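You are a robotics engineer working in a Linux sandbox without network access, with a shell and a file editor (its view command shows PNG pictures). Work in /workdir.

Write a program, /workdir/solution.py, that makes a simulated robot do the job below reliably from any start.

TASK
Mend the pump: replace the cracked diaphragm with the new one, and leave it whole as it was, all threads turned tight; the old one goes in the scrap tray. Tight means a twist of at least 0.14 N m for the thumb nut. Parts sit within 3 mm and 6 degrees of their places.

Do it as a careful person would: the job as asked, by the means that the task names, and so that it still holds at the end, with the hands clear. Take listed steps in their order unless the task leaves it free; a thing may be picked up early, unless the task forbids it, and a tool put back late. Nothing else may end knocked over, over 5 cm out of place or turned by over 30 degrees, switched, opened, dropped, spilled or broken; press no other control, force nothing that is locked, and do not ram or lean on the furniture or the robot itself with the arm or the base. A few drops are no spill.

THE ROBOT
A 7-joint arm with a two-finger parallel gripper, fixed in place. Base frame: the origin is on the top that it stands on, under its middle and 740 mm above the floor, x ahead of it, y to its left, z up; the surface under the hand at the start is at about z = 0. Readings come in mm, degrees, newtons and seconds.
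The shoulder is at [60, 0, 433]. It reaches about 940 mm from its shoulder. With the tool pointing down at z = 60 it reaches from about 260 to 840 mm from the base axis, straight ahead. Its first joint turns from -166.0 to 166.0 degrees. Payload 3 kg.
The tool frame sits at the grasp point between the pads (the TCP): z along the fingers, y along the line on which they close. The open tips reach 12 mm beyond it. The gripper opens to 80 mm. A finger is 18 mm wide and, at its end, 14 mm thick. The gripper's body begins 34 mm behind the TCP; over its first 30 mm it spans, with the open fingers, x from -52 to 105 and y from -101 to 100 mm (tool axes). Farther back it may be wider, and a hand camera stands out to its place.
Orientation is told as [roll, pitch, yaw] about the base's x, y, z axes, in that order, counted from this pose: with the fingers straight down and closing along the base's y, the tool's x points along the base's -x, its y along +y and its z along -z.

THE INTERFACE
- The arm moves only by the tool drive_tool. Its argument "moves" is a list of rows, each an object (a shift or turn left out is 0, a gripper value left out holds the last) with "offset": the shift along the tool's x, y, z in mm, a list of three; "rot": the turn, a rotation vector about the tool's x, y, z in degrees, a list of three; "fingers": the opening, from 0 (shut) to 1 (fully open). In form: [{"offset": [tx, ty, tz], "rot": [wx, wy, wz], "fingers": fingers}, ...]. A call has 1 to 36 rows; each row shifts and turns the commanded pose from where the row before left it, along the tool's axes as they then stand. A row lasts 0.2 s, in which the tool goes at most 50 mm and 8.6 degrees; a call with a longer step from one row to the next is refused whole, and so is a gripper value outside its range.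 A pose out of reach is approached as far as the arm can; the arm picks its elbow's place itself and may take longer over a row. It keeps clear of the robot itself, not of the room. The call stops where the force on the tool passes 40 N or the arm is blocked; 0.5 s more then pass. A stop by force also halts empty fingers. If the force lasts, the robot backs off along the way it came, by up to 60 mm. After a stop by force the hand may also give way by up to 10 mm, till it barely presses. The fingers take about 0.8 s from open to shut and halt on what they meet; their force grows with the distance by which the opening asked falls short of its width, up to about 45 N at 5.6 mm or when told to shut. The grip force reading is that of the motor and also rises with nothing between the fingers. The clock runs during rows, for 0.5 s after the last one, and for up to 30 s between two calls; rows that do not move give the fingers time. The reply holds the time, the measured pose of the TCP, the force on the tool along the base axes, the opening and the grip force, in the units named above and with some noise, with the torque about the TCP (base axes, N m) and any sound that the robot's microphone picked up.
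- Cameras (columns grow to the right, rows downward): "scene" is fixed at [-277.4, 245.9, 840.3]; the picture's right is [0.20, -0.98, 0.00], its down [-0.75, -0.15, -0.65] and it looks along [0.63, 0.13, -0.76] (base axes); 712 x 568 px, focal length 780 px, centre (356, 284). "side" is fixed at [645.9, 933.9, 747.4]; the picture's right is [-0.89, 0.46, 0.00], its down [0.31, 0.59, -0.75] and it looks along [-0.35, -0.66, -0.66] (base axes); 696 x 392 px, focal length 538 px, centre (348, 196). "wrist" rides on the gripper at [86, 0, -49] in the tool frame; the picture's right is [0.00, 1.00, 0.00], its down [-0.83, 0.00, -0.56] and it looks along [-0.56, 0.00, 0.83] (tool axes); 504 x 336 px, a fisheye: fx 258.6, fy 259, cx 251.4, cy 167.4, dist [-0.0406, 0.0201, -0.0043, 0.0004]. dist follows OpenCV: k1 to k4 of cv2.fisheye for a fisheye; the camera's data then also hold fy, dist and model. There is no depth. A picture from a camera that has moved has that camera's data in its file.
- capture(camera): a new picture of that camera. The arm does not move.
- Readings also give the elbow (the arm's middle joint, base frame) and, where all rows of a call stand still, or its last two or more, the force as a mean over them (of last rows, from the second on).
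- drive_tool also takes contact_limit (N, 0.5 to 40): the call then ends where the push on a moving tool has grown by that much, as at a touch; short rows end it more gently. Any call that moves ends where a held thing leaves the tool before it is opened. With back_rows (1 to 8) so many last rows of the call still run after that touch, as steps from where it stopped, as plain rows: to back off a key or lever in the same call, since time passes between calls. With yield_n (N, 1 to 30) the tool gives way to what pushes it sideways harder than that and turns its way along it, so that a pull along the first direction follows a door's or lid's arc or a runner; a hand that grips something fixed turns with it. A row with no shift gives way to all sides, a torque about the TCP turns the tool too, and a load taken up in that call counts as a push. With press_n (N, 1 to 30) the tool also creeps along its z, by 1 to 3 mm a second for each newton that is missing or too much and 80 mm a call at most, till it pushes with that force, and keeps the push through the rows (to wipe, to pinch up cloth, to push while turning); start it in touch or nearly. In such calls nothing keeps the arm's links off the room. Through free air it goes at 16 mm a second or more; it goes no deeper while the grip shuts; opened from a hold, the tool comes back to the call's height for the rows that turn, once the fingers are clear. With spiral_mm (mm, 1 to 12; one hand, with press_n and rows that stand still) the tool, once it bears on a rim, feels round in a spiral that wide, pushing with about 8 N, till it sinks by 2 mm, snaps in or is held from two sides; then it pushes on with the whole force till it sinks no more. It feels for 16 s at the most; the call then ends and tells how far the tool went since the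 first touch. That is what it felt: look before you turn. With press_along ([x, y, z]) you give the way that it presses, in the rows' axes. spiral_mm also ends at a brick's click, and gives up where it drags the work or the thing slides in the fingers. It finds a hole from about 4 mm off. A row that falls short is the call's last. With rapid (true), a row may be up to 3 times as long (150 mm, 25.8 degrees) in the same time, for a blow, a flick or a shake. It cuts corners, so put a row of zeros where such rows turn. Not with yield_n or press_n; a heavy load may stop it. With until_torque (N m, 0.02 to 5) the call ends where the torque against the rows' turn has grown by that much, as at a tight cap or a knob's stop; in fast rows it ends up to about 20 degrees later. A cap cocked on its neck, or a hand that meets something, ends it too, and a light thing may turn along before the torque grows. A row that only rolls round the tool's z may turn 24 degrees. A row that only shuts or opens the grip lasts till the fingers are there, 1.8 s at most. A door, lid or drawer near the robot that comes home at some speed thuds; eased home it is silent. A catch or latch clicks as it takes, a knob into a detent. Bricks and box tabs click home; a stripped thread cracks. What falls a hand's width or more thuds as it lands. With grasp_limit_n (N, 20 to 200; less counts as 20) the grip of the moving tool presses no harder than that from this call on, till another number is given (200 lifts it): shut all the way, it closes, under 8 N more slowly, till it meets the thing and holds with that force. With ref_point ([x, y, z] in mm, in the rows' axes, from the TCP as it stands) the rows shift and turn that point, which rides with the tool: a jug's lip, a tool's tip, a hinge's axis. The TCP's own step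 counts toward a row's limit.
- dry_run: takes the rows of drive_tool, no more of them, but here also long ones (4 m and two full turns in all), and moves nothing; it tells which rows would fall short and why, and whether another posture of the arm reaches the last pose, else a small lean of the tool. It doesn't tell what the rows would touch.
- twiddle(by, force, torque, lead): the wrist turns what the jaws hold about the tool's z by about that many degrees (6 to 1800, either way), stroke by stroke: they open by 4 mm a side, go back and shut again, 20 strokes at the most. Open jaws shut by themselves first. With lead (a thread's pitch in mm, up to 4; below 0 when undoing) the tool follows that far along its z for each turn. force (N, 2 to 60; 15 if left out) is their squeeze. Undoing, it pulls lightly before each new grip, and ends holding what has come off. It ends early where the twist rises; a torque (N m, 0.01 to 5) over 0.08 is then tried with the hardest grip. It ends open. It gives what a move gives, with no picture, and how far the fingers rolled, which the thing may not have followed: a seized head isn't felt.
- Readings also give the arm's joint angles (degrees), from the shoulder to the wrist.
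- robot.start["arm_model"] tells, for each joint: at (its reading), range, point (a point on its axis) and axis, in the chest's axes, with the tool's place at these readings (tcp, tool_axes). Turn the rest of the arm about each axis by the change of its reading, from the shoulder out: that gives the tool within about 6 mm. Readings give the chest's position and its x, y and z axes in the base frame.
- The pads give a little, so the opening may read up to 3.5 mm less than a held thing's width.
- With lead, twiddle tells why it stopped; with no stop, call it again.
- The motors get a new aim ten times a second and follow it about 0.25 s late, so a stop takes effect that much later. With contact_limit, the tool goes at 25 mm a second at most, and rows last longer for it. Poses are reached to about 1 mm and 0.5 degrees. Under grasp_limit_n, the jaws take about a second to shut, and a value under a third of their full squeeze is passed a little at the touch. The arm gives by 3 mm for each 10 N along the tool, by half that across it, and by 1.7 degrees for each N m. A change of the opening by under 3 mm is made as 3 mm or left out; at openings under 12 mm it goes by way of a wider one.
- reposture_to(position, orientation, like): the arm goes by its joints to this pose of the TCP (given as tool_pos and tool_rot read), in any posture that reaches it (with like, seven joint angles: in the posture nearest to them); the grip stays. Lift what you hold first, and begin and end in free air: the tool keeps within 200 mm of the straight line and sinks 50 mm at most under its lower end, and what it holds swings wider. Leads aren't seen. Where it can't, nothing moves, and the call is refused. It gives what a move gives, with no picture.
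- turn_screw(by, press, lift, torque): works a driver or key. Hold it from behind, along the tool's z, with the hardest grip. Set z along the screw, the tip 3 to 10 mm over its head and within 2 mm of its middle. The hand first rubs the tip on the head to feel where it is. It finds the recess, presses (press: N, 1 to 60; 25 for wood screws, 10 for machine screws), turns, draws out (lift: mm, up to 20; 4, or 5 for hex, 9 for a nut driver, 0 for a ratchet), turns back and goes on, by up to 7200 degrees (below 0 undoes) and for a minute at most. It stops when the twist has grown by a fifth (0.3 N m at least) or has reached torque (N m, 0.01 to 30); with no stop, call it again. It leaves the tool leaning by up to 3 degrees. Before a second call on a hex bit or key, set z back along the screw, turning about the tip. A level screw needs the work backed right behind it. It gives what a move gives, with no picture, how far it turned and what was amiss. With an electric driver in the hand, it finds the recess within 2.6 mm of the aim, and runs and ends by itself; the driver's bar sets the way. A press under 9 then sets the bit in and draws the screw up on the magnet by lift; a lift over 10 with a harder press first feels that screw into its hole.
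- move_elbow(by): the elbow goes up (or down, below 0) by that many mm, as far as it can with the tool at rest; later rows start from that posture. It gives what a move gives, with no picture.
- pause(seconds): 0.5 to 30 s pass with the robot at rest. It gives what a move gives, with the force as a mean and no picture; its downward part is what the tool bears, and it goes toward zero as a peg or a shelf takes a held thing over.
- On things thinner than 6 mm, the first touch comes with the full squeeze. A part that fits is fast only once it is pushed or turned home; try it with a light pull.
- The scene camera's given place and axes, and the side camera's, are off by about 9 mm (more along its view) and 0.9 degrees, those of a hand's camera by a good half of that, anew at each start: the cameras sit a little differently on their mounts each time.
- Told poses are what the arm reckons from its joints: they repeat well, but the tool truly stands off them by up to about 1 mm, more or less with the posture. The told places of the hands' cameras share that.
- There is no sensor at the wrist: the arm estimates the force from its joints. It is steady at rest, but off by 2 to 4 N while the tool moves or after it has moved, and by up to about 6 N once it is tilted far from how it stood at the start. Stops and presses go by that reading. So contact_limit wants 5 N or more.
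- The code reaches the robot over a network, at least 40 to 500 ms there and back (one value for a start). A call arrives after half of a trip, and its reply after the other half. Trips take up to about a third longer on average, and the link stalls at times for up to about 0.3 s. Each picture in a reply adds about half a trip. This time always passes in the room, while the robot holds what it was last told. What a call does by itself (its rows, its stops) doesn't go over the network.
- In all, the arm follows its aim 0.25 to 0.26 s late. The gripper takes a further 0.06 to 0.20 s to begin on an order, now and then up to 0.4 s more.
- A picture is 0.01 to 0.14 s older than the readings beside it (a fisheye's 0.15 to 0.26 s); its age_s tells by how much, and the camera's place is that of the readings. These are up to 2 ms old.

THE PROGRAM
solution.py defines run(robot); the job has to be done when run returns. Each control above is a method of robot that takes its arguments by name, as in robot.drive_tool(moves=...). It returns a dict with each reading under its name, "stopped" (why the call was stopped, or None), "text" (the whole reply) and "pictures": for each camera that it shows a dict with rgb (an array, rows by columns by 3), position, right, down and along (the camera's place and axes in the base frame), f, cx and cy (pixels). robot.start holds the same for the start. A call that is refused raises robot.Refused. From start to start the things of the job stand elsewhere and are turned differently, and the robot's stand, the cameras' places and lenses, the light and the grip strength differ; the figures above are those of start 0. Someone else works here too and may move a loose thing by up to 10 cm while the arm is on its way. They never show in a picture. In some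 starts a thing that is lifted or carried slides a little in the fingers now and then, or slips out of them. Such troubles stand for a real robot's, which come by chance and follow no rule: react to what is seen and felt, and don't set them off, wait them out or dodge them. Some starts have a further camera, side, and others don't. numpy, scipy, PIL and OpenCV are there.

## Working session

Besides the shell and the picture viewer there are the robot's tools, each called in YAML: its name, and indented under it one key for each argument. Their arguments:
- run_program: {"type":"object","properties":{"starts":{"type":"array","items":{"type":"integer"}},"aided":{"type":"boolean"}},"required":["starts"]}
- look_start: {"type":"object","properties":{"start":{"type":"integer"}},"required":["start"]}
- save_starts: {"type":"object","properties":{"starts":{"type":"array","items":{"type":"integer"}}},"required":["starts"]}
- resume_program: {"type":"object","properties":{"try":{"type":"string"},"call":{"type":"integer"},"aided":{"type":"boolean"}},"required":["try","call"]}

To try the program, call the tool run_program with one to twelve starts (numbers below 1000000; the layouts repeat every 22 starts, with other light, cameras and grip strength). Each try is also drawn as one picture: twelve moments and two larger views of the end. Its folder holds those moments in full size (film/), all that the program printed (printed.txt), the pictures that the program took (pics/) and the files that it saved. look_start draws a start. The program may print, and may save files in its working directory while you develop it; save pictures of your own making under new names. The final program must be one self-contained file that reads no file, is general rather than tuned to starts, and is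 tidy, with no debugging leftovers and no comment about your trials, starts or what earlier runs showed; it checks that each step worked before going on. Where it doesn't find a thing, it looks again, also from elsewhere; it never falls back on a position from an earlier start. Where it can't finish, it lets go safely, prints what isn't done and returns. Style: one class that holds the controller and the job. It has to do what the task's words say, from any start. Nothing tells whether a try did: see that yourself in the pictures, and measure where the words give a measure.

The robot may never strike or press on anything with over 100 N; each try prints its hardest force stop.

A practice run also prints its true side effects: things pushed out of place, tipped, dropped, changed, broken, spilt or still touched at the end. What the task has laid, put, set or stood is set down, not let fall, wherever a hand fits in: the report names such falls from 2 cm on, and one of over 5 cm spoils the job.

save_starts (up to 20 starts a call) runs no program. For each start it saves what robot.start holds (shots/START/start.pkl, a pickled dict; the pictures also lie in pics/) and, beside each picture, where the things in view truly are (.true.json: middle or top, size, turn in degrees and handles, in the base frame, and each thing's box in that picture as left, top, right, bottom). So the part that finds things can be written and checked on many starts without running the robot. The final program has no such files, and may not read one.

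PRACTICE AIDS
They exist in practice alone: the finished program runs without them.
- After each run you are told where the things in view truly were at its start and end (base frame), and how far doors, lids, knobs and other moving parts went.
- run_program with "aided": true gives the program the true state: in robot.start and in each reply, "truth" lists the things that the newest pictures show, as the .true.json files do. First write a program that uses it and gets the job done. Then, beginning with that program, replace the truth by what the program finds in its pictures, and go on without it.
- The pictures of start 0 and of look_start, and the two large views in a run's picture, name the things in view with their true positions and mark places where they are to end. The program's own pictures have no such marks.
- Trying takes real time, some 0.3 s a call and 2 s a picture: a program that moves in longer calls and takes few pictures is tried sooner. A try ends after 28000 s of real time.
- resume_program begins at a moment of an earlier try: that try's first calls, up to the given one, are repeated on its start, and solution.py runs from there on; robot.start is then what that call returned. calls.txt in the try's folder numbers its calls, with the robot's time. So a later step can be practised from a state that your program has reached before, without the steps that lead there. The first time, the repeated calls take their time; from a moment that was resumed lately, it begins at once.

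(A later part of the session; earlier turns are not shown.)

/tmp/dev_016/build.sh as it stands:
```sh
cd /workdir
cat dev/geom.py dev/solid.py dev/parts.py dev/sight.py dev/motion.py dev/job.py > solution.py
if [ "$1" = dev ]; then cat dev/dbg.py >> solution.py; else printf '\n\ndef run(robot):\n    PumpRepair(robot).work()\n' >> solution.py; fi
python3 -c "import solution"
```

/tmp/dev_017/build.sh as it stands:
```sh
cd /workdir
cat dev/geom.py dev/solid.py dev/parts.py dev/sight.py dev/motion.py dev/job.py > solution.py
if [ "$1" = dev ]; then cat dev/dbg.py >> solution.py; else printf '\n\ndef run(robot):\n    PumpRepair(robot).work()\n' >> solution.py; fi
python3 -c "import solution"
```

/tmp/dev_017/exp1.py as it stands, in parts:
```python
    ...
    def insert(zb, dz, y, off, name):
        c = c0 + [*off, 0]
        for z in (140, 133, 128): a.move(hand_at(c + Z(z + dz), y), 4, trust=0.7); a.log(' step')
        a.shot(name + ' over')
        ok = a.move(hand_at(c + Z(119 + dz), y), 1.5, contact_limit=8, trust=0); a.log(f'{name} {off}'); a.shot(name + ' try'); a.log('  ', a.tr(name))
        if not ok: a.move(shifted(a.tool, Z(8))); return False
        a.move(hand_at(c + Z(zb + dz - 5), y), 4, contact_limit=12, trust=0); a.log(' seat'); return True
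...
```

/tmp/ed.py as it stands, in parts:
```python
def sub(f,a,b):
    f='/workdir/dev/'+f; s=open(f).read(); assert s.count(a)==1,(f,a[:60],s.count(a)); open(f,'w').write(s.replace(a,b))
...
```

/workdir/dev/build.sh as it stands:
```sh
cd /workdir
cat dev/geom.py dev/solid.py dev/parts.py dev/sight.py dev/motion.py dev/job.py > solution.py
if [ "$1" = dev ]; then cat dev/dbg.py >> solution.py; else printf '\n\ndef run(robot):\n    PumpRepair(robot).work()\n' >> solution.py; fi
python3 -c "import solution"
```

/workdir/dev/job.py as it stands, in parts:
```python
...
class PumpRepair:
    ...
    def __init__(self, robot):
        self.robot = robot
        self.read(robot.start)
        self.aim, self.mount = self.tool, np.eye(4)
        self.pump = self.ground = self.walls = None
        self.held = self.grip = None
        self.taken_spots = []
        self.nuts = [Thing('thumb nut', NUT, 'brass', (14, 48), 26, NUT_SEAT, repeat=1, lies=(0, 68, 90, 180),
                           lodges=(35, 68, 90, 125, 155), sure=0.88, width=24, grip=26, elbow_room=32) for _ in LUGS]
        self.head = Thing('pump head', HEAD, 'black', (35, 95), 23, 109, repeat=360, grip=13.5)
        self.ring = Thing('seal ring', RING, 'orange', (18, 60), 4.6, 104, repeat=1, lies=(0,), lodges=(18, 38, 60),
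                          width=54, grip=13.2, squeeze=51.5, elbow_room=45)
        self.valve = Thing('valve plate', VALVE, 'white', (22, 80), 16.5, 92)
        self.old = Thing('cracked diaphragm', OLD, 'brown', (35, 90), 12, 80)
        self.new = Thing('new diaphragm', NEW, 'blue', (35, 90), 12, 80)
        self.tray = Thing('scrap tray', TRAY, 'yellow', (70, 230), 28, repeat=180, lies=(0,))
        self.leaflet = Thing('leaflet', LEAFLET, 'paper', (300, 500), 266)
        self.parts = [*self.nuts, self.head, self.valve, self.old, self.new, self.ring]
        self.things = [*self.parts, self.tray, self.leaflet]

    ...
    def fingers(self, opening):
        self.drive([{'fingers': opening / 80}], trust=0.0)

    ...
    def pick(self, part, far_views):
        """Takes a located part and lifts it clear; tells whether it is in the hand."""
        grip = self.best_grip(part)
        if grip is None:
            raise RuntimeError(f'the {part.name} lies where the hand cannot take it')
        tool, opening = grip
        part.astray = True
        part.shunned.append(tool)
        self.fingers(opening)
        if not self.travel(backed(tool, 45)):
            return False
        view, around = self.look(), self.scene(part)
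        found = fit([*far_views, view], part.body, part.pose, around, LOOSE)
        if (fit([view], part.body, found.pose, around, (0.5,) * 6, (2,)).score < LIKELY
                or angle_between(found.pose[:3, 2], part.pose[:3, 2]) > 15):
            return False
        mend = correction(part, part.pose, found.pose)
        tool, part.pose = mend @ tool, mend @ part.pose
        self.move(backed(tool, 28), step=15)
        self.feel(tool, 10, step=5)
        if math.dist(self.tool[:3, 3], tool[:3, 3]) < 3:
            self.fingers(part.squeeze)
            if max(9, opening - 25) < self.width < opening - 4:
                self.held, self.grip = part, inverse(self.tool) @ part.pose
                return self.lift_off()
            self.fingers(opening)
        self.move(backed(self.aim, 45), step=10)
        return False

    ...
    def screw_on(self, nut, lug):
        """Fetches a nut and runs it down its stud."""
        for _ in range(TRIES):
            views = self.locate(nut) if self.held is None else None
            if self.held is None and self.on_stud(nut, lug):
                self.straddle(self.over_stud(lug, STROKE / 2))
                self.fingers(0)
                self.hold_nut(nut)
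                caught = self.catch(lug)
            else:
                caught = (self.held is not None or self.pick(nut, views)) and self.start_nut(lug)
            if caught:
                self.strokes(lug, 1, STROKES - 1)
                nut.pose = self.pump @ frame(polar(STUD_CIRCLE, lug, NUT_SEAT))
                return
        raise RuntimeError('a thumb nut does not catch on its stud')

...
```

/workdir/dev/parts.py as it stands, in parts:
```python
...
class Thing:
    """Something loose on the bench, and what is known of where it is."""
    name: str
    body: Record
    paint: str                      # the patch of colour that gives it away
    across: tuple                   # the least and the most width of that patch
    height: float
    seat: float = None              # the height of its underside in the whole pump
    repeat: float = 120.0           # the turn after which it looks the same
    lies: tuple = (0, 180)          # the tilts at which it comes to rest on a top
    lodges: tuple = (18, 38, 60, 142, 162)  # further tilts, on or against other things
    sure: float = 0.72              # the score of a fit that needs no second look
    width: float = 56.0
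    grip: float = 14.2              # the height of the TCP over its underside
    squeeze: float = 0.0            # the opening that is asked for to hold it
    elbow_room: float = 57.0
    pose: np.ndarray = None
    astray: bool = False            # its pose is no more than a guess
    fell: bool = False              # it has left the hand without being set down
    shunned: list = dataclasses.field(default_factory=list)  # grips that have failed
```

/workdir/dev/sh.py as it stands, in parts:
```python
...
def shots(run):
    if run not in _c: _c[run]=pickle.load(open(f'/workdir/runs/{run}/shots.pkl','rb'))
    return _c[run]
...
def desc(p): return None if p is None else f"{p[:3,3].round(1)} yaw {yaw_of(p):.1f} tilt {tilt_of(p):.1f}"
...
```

View /workdir/v/m1.png

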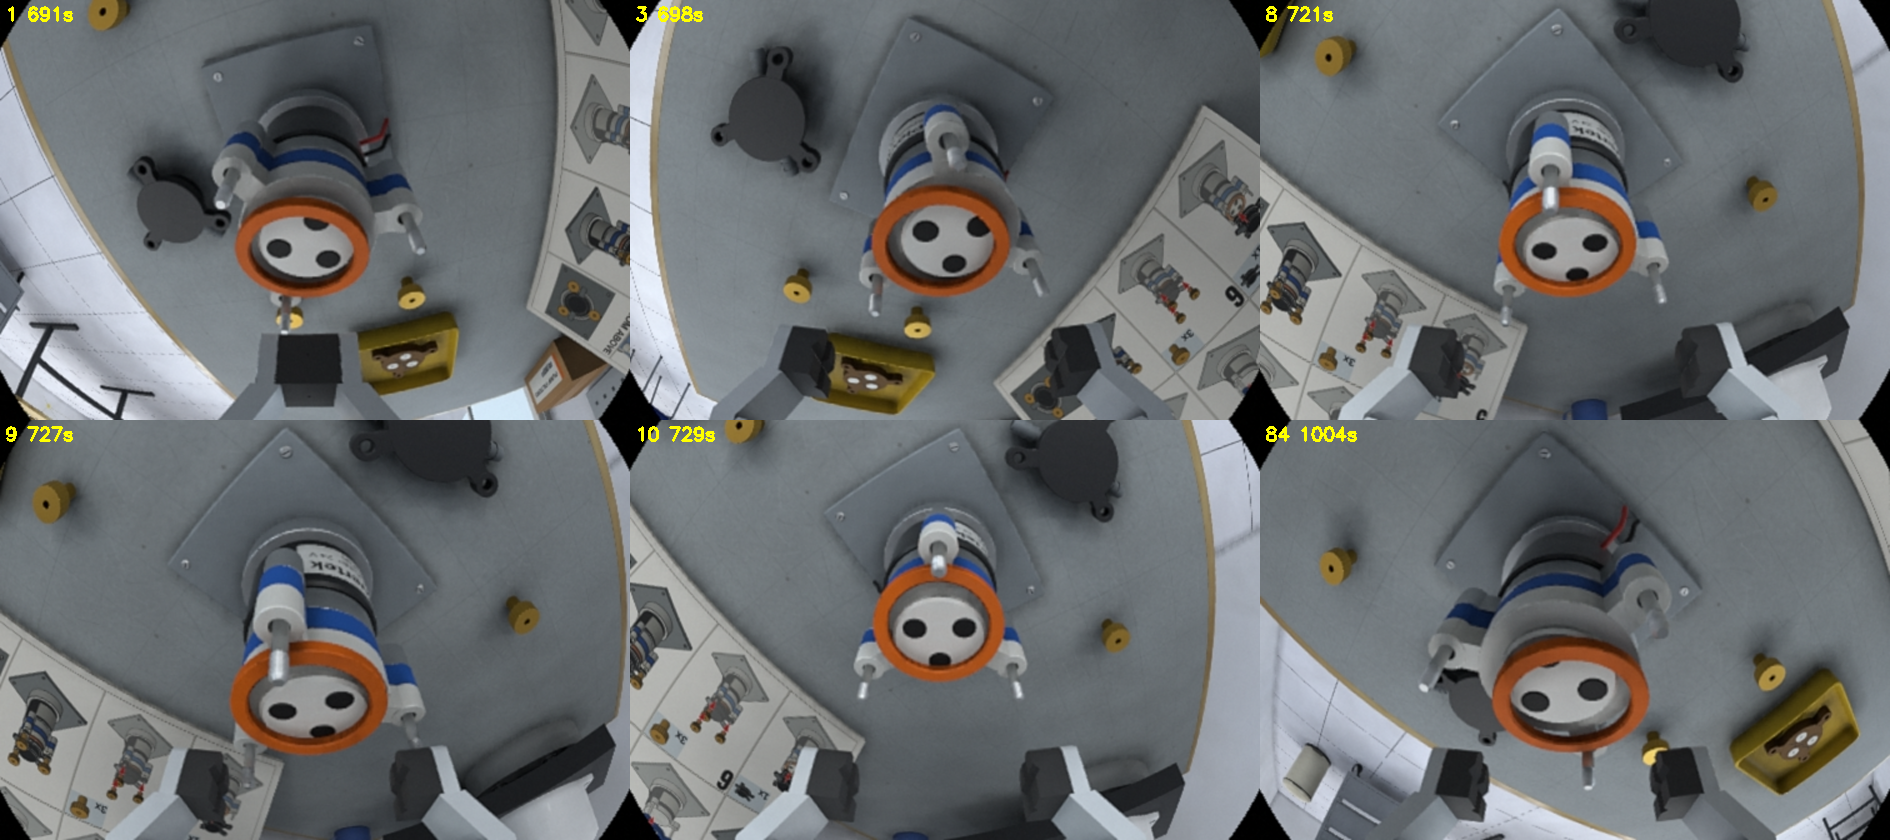

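View /workdir/v/m.png

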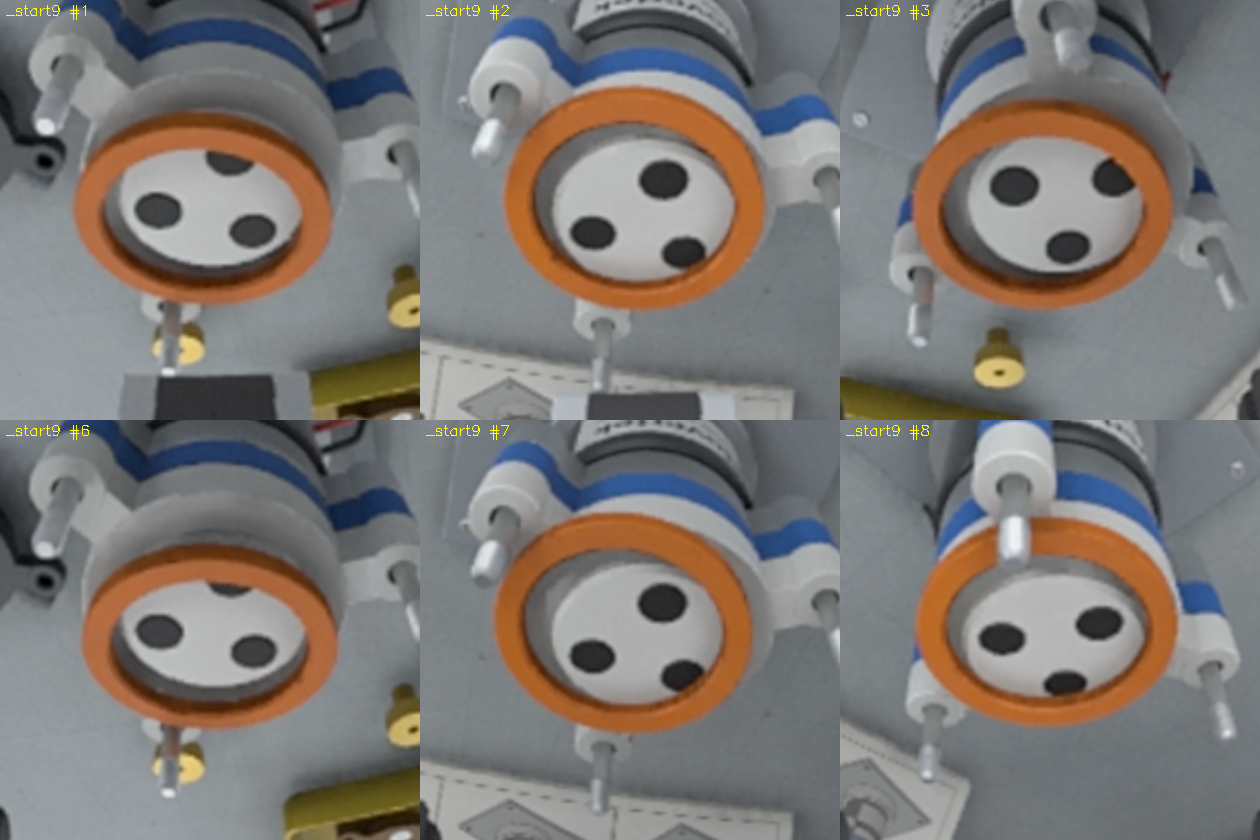

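```bash
cd /workdir && cat dev/res.py && cat dev/dbg.py | head -40 && cat /tmp/ed.py
```

```text
"""res.py RUN SHOT 'python body' -> appends a resume harness to solution.py"""
import sys,pickle,base64,textwrap
run,i,body=sys.argv[1],int(sys.argv[2]),sys.argv[3]
s=pickle.load(open(f'/workdir/runs/{run}/shots.pkl','rb'))[i]
L=lambda x: None if x is None else x.round(5).tolist()
st=dict(pump=L(s['pump']),mount=L(s['mount']),poses=[L(p) for p in s['poses']],limits=[L(x) for x in s['limits']],old='names' not in s,bare=s.get('bare'))
open('/workdir/solution.py','a').write(f'''
_ST = {st!r}
def _work(self):
    A = lambda x: None if x is None else np.array(x)
    self.pump, self.mount = A(_ST['pump']), A(_ST['mount']); self.ground, self.walls = map(A, _ST['limits'])
    for t, p in zip([t for t in self.things if not (_ST['old'] and t is self.ring)], _ST['poses']): t.pose = A(p)
    if _ST['bare']: self.valve.body = BARE_VALVE
    try:
{textwrap.indent(body,"        ")}
    except RuntimeError as e: print(e)
    self.withdraw()
Dbg.work = _work
''')


import pickle, traceback, time
CLUMSY = 0.0
class Dbg(PumpRepair):
    def __init__(self, robot):
        self.logf = open('log.txt', 'w'); self.shots = []; self.depth = 0; self.drops = 0; self.rng = np.random.default_rng(int(np.asarray(robot.start['pictures']['wrist']['rgb'], float).sum()))
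        super().__init__(robot)
    def log(self, *a):
        print(f"{self.reply['time']:.0f}", ' ' * self.depth + ' '.join(str(x) for x in a), file=self.logf, flush=True)
    def reachable(self, pose, *further):
        ok = super().reachable(pose, *further)
        if not ok:
            self.nos = getattr(self, 'nos', 0) + 1
            if self.nos % 40 == 20: self.log('NO', self.nos, _d(pose), self.robot.dry_run(moves=self.rows_to([*self.way_to(pose), *further], 150, 40))['text'][:200])
        return ok
    def look(self):
        c = self.robot.capture(camera='wrist'); p = c['pictures']['wrist']
        view = make_view(p); view.pose = view.pose @ self.mount; view.hand = [(hand(self.width), self.tool)]
        q = {k: v for k, v in p.items() if k != 'rgb'}; q['png'] = cv2.imencode('.png', np.asarray(p['rgb']))[1]
        self.shots.append(dict(tag=f"{self.reply['time']:.0f}s", pic=q, tool=self.tool, w=self.width, mount=self.mount, pump=self.pump, truth=c.get('truth'),
                               poses=[i.pose for i in self.things], held=self.held and [i is self.held for i in self.things].index(True), names=[i.name for i in self.things], bare=self.valve.body is BARE_VALVE, grip=self.grip, limits=self.ground is not None and (self.ground, self.walls)))
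        view.n = len(self.shots) - 1
        return view
    def drive(self, rows, trust=0.5, **o):
        if CLUMSY and self.held is not None and not o and len(rows) > 4 and not any('fingers' in x for x in rows) and abs(rows[0].get('rot', [0, 0, 0])[2]) < 10 and self.rng.random() < CLUMSY and self.drops < 5:
            k = self.rng.integers(0, min(len(rows), 30) - 1); rows = [dict(x) for x in rows[:k + 3]] + [{}] * 2; rows[k]['fingers'] = (self.width + 8) / 80
            super().drive(rows, trust); super().drive([{'fingers': 0}]); self.log('CLUMSY', self.held.name, self.reply['tool_pos']); self.drops += 1
            return False
        ok = super().drive(rows, trust, **o); r = self.reply
        why = (r['stopped'] or 'SHORT').replace('the force on the tool', 'F').replace('stopped in ', '')
        if not ok: self.log('!', r['tool_pos'], round(r['tool_rot'][2]), 'w', r['gripper_width'], 'q', round(r['joint angles'][2]), round(r['joint angles'][6]), why[:20] if 'changed' in why or 'torque' in why else why[:60])
        for k in r:
            if 'sound' in k or 'hear' in k or 'micro' in k: self.log('SOUND', r[k])
        return ok
def _d(x):
    if isinstance(x, np.ndarray) and x.shape == (4, 4): return f"({x[0,3]:.1f},{x[1,3]:.1f},{x[2,3]:.1f} y{yaw_of(x):.1f} t{min(tilt_of(x),180-tilt_of(x)) if tilt_of(x)>150 else tilt_of(x):.1f}{'v' if tilt_of(x)>150 else ''})"
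    if isinstance(x, np.ndarray): return str(x.round().astype(int).tolist())
    if hasattr(x, 'name'): return x.name.split()[0]
    if hasattr(x, 'score'): return f"{x.score:.2f}{_d(x.pose)}"
def sub(f,a,b):
    f='/workdir/dev/'+f; s=open(f).read(); assert s.count(a)==1,(f,a[:60],s.count(a)); open(f,'w').write(s.replace(a,b))
def between(f,a,b,new):
    f='/workdir/dev/'+f; s=open(f).read(); assert s.count(a)==1,(f,a,s.count(a)); i=s.index(a); k=s.index(b,i) if b else len(s); open(f,'w').write(s[:i]+new+s[k:])
```

```bash
cd /workdir && sh dev/build.sh dev && python3 dev/res.py 021_start9 0 '
self.valve.body, self.ring.pose = BARE_VALVE, shifted(self.pump, 104 * UP)
def seen():
    self.ring.astray = True
    v = self.close_views(165)
    f = fit(v, RING, self.ring.pose, self.scene(self.ring), LOOSE, roam=8); self.ring.pose = f.pose
    self.log("ring", _d(f), _d(v))
self.locate(self.ring); seen()
c = self.ring.pose[:3, 3]
self.fingers(66)
tool = hand_at((c[0], c[1], 116.5), yaw_of(self.pump) + 30)
self.travel(backed(tool, 30)); self.feel(tool, 8)
self.log("down", self.reply["tool_pos"])
for w in (60, 56, 53, 50, 46, 42):
    self.fingers(w); self.drive([{}, {}]); self.look(); self.log(w, self.width, self.reply["grip_force"], len(self.shots) - 1)
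self.move(backed(tool, 10), step=3); self.look()
self.move(backed(tool, 30), step=5); self.look(); self.log(self.width, self.reply["grip_force"], len(self.shots) - 1)
t2 = hand_at(self.pump[:3, 3] + 119 * UP, yaw_of(self.pump) + 30)
self.move(backed(t2, 25), step=5); self.feel(t2, 8); self.log("down", self.reply["tool_pos"]); self.look()
self.fingers(62); self.look(); self.move(backed(t2, 30), step=5); seen()
'
```

```text
(no output)
```

resume_program:
  try: "018_start9"
  call: 411
  aided: true

```text
start 9: the program ran to its end; ended at 732 s after 44 calls; force stops 0; side effects: dp seal is still touched; picture: runs/022_start9/film.png
truly, at the start (base frame, mm): new diaphragm middle [263.0, -61.0, 6.0], turned -20.0 degrees; valve plate middle [500.0, 25.0, 100.0], turned 0.0 degrees; pump head middle [500.0, 25.0, 121.0], turned 0.0 degrees; thumb nut middle [500.0, 55.0, 131.0], turned 0.0 degrees; thumb nut middle [465.0, -5.0, 131.0], turned 0.0 degrees; thumb nut middle [535.0, -5.0, 131.0], turned 0.0 degrees; cracked diaphragm middle [500.0, 25.0, 86.0], turned 0.0 degrees; scrap top [800.0, 65.0, 4.0], turned 3.0 degrees; leaflet middle [551.0, 316.0, 133.0], turned 4.0 degrees
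truly, at the end (base frame, mm): new diaphragm middle [492.0, 10.0, 86.0], turned 120.0 degrees; valve plate middle [501.0, 25.0, 100.0], turned 1.0 degrees; seal ring middle [533.0, 25.0, 266.0], turned 122.0 degrees; pump head middle [526.0, -105.0, 12.0], turned 35.0 degrees; thumb nut middle [657.0, -43.0, 13.0], turned 74.0 degrees; thumb nut middle [658.0, 72.0, 13.0], turned 95.0 degrees; thumb nut middle [369.0, -83.0, 13.0], turned 62.0 degrees; cracked diaphragm middle [797.0, 72.0, 10.0], turned 20.0 degrees; scrap top [800.0, 65.0, 4.0], turned 3.0 degrees; leaflet middle [551.0, 316.0, 133.0], turned 4.0 degrees; scrap tray middle [800.0, 65.0, 14.0], turned 3.0 degrees
```

```bash
cd /workdir && cat runs/022_start9/log.txt && python3 dev/sh.py 022_start9 "[3,4,5,6,7,8,9,10,11,12,13,14]" 0.9 4
```

```text
689 locate= seal #0 (506.8,8.0,104.0 y0.1 t0.0)
693 ring 1.00(505.0,10.1,106.7 y-5.1 t5.1) #1#2
700 down [504.8, 10.7, 116.5]
702 60 59.7 0.0 3
704 56 55.6 0.1 4
706 53 53.5 3.5 5
709 50 52.9 19.8 6
711 46 52.4 36.3 7
713 42 52.4 36.8 8
715 ! [502.2, 13.9, 124.0] 30 w 41.6 q 9 -17 row 5: the held thing left the tool; the commanded pose is n
717 41.0 0.2 10
720 down [500.9, 14.8, 121.1]
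729 ring 0.09(503.5,7.5,105.9 y-5.4 t4.8) #13#14
729 withdraw
```

View /workdir/v/m.png

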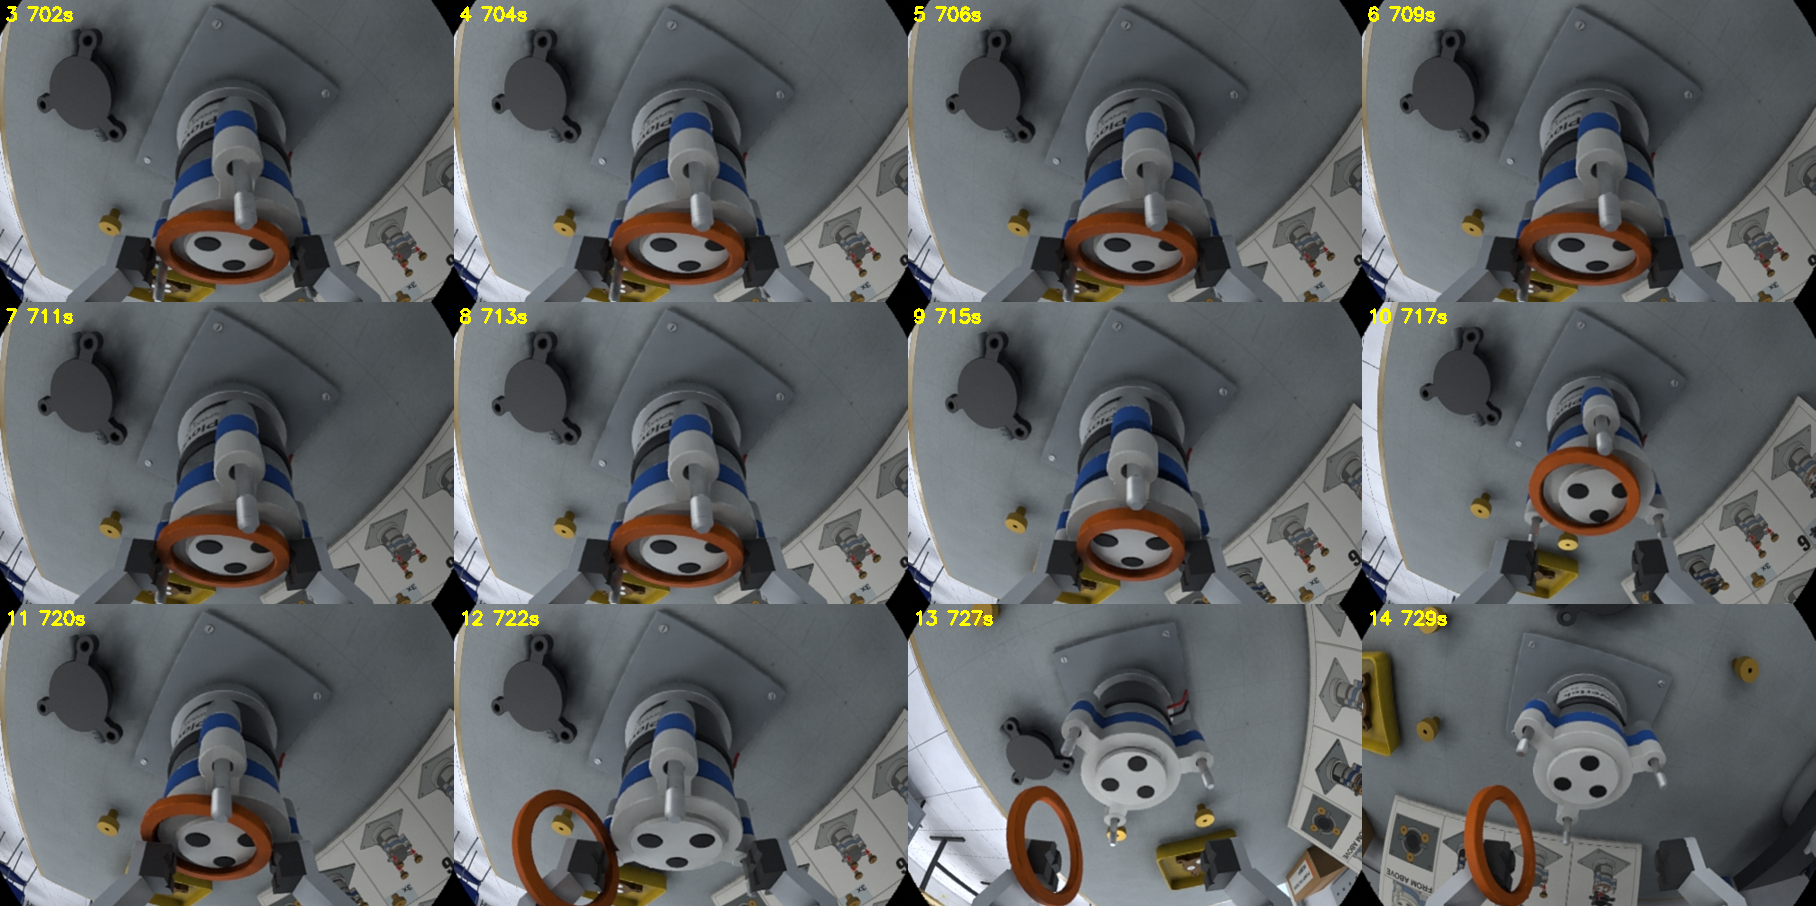

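```bash
cd /workdir && python3 - <<'E'
import sys; sys.path.insert(0,'/tmp')
from ed import *
sub('job.py',"width=54, grip=13.2, squeeze=51.5, elbow_room=45)","width=54, grip=10, elbow_room=45)")
sub('job.py',"self.fingers(part.squeeze)","self.fingers(0)")
sub('parts.py',"    squeeze: float = 0.0            # the opening that is asked for to hold it\n","")
E
sh dev/build.sh dev && python3 dev/res.py 021_start9 0 '
self.head.astray = True
self.head.pose = level((526, -105, 0), 0)
self.valve.body, self.ring.pose = BARE_VALVE, shifted(self.pump, 104 * UP)
global TRIES
TRIES = 4
self.bring(self.ring, self.thread_on, self.seated)
for _ in range(2):
    self.pick(self.ring, self.locate(self.ring)) and self.park()
    self.bring(self.ring, self.thread_on, self.seated)
self.bring(self.head, self.thread_on, self.seated)
'
```

```text
(no output)
```

resume_program:
  try: "018_start9"
  call: 411
  aided: true

```text
start 9: the program ran to its end; ended at 774 s after 69 calls; force stops 1, the hardest at 40 N; side effects: none; picture: runs/023_start9/film.png
truly, at the start (base frame, mm): new diaphragm middle [263.0, -61.0, 6.0], turned -20.0 degrees; valve plate middle [500.0, 25.0, 100.0], turned 0.0 degrees; pump head middle [500.0, 25.0, 121.0], turned 0.0 degrees; thumb nut middle [500.0, 55.0, 131.0], turned 0.0 degrees; thumb nut middle [465.0, -5.0, 131.0], turned 0.0 degrees; thumb nut middle [535.0, -5.0, 131.0], turned 0.0 degrees; cracked diaphragm middle [500.0, 25.0, 86.0], turned 0.0 degrees; scrap top [800.0, 65.0, 4.0], turned 3.0 degrees; leaflet middle [551.0, 316.0, 133.0], turned 4.0 degrees
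truly, at the end (base frame, mm): new diaphragm middle [491.0, 11.0, 86.0], turned 120.0 degrees; valve plate middle [500.0, 25.0, 100.0], turned 0.0 degrees; seal ring middle [501.0, 4.0, 108.0], turned 13.0 degrees; pump head middle [526.0, -105.0, 12.0], turned 35.0 degrees; thumb nut middle [657.0, -43.0, 13.0], turned 74.0 degrees; thumb nut middle [658.0, 72.0, 13.0], turned 95.0 degrees; thumb nut middle [369.0, -83.0, 13.0], turned 62.0 degrees; cracked diaphragm middle [797.0, 72.0, 10.0], turned 20.0 degrees; scrap top [800.0, 65.0, 4.0], turned 3.0 degrees; leaflet middle [551.0, 316.0, 133.0], turned 4.0 degrees; scrap tray middle [800.0, 65.0, 14.0], turned 3.0 degrees
the seal ring would not go to its place
```

```bash
cd /workdir && cat runs/023_start9/log.txt && python3 dev/sh.py 023_start9 "range(3,15)" 0.9 4
```

```text
687 bring seal  
689  locate= seal #0 (506.8,8.0,104.0 y0.1 t0.0)
693  at_home= seal (500.8,14.5,104.0 y-0.0 t0.0) #1#2 False 1.00(505.2,10.1,106.5 y5.2 t5.1)
693  pick seal #0
693   best_grip= seal (505.9,9.5,116.5 y35.3 t5.1v) 68 
706  pick= False 
710  recognise= #4#5 seal 1.00(505.0,7.1,106.6 y-3.4 t5.9) 
710  locate= seal #4#5 (505.0,7.1,106.6 y1.6 t5.9)
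716  at_home= seal (500.8,14.5,104.0 y-0.0 t0.0) #6#7 False 0.96(505.0,7.0,106.4 y5.1 t6.4)
716  pick seal #4#5
716   best_grip= seal (505.5,6.0,116.4 y-204.9 t6.4v) 68 
724   ! [505.4, 5.1, 121.7] 155 w 24.3 q 34 -133 row 1: F passed its limit at 40 N (the readings are from aft
727  pick= False 
730  recognise= #9#10 seal 1.00(503.9,7.0,106.4 y9.8 t6.4) 
730  locate= seal #9#10 (503.9,7.0,106.4 y4.8 t6.4)
736  at_home= seal (500.8,14.5,104.0 y-0.0 t0.0) #11#12 False 1.00(504.4,7.1,106.8 y7.5 t5.8)
736  pick seal #9#10
736   best_grip= seal (504.9,6.2,116.7 y-22.6 t5.8v) 68 
750  pick= False 
753  recognise= #14#15 seal 1.00(504.2,7.2,106.6 y-1.9 t6.7) 
753  locate= seal #14#15 (504.2,7.2,106.6 y3.1 t6.7)
758  at_home= seal (500.8,14.5,104.0 y-0.0 t0.0) #16#17 False 0.98(504.3,7.0,106.7 y-2.2 t6.5)
758  pick seal #14#15
758   best_grip= seal (504.7,5.9,116.6 y28.0 t6.5v) 68 
771  pick= False 
771 withdraw
```

View /workdir/v/m.png

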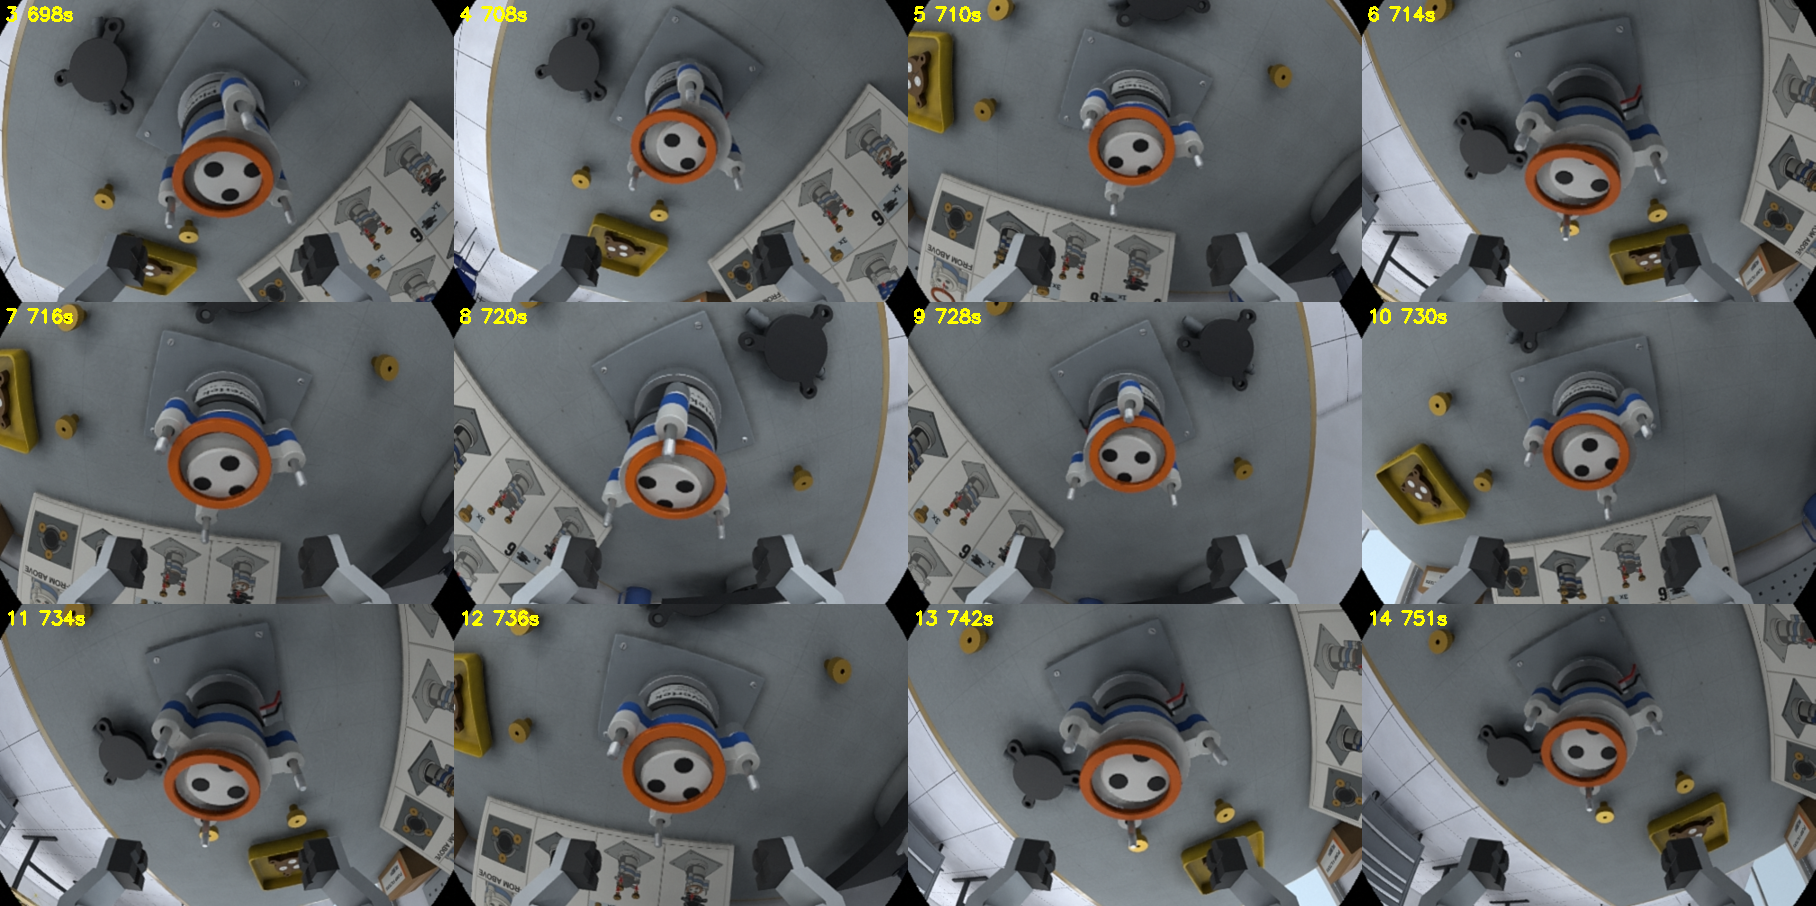

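```bash
cd /workdir && python3 - <<'E'
import sys; sys.path.insert(0,'dev')
from sh import *
for i in range(3,13):
    s=shots('022_start9')[i]; print(i,desc(s['tool']),s['w'], [ (t.get('name'),t.get('middle')) for t in (s['truth'] or []) if 'seal' in str(t.get('name')) or 'valve' in str(t.get('name'))])
print(shots('022_start9')[8]['truth'])
E
grep -h "measure_grip" runs/018_start4/log.txt | head -20
python3 dev/sh.py 022_start9 "[4,8,9,11]" 3 2 "(110,200,390,336)"
```

```text
3 [504.8  10.8 116.6] yaw 30.1 tilt 179.7 59.7 [('valve plate', None), ('seal ring', None)]
4 [504.6  10.  116.7] yaw 30.1 tilt 179.7 55.6 [('valve plate', None), ('seal ring', None)]
5 [504.6  10.1 116.7] yaw 30.1 tilt 179.7 53.5 [('valve plate', None), ('seal ring', None)]
6 [504.6  10.1 116.7] yaw 30.1 tilt 179.7 52.9 [('valve plate', None), ('seal ring', None)]
7 [504.6  10.1 116.7] yaw 30.1 tilt 179.7 52.4 [('valve plate', None), ('seal ring', None)]
8 [504.6  10.1 116.7] yaw 30.1 tilt 179.7 52.4 [('valve plate', None), ('seal ring', None)]
9 [502.2  13.9 124. ] yaw 30.0 tilt 179.5 41.6 [('valve plate', None), ('seal ring', None)]
10 [505.2   9.4 147.2] yaw 30.0 tilt 179.8 41.0 [('valve plate', None), ('seal ring', None)]
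11 [500.9  14.8 121.1] yaw 30.0 tilt 179.5 40.8 [('valve plate', None), ('seal ring', None)]
12 [500.9  14.9 121. ] yaw 30.0 tilt 179.4 62.1 [('valve plate', None), ('seal ring', None)]
[{'name': 'new diaphragm', 'centre': [492.0, 9.0, 86.0], 'size': [84.0, 76.0, 12.0], 'yaw': 120.0, 'tilt': 0, 'foot_top_z': [80.0, 92.0]}, {'name': 'valve plate', 'centre': [500.0, 24.0, 100.0], 'size': [84.0, 76.0, 16.0], 'yaw': 0.0, 'tilt': 0, 'foot_top_z': [92.0, 108.0]}, {'name': 'seal ring', 'centre': [505.0, 10.0, 109.0], 'size': [54.0, 54.0, 5.0], 'yaw': 6.0, 'tilt': 5, 'foot_top_z': [103.0, 115.0]}, {'name': 'pump head', 'centre': [526.0, -105.0, 12.0], 'size': [92.0, 76.0, 23.0], 'yaw': 35.0, 'tilt': 180, 'foot_top_z': [0.0, 23.0]}, {'name': 'thumb nut', 'centre': [657.0, -43.0, 13.0], 'size': [25.0, 25.0, 26.0], 'yaw': 74.0, 'tilt': 0, 'foot_top_z': [0.0, 26.0]}, {'name': 'thumb nut', 'centre': [658.0, 72.0, 13.0], 'size': [25.0, 25.0, 26.0], 'yaw': 95.0, 'tilt': 0, 'foot_top_z': [0.0, 26.0]}, {'name': 'thumb nut', 'centre': [369.0, -83.0, 13.0], 'size': [25.0, 25.0, 26.0], 'yaw': 62.0, 'tilt': 0, 'foot_top_z': [0.0, 26.0]}, {'name': 'cracked diaphragm', 'centre': [797.0, 72.0, 10.0], 'size': [84.0, 76.0, 12.0], 'yaw': 20.0, 'tilt': 0, 'foot_top_z': [4.0, 16.0]}, {'name': 'scrap', 'top': [800.0, 65.0, 4.0], 'size': [144.0, 124.0], 'yaw': 3.0}, {'name': 'leaflet', 'centre': [551.0, 316.0, 133.0], 'size': [420.0, 193.0, 265.0], 'yaw': 4.0, 'tilt': 0, 'foot_top_z': [0.0, 265.0]}, {'name': 'scrap tray', 'centre': [800.0, 65.0, 14.0], 'size': [150.0, 130.0, 28.0], 'yaw': 3.0, 'tilt': 0, 'foot_top_z': [0.0, 28.0]}]
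90    measure_grip= True #6 (-1.4,-0.6,25.2 y0.0 t0.5v) w24.1
98     measure_grip= True #8 (-1.9,0.7,25.0 y0.0 t0.6v) w24.1
176    measure_grip= True #10 (-1.5,-0.2,25.2 y-0.5 t1.2v) w24.1
184     measure_grip= True #12 (-1.9,0.4,25.7 y-0.5 t0.6v) w24.1
262    measure_grip= True #14 (1.0,-0.7,24.4 y-0.0 t0.4v) w24.1
270     measure_grip= True #16 (-1.3,0.4,25.4 y-0.1 t0.2v) w24.1
293   measure_grip= True #20 (-0.1,0.2,13.4 y30.1 t0.7v) w55.4
301    measure_grip= True #22 (0.3,0.5,14.0 y30.0 t0.5v) w55.4
325   measure_grip= True #26 (0.3,0.4,12.9 y30.1 t0.4v) w55.5
331    measure_grip= True #28 (0.2,0.5,13.1 y29.8 t0.5v) w55.5
358   measure_grip= True #33 (-0.2,0.7,13.9 y29.6 t0.7v) w55.5
389   measure_grip= True #39 (0.4,0.4,13.7 y30.1 t0.6v) w55.5
393   measure_grip= True #40 (0.2,0.1,13.8 y30.2 t0.5v) w55.5
428   measure_grip= True #46 (0.5,0.7,12.8 y29.8 t0.9v) w55.5
431   measure_grip= True #47 (0.9,0.5,12.6 y29.8 t0.5v) w55.5
494   measure_grip= True #58 (-0.6,0.3,12.6 y29.7 t0.5v) w55.6
499   measure_grip= True #59 (-0.9,0.1,12.9 y29.8 t0.6v) w55.6
559    measure_grip= True #68 (18.9,-0.4,11.6 y34.0 t110.5) w23.6
566     measure_grip= True #70 (17.6,0.4,12.9 y35.5 t111.7) w23.6
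593    measure_grip= True #74 (-17.1,-0.3,20.5 y-133.6 t132.4) w23.6
```

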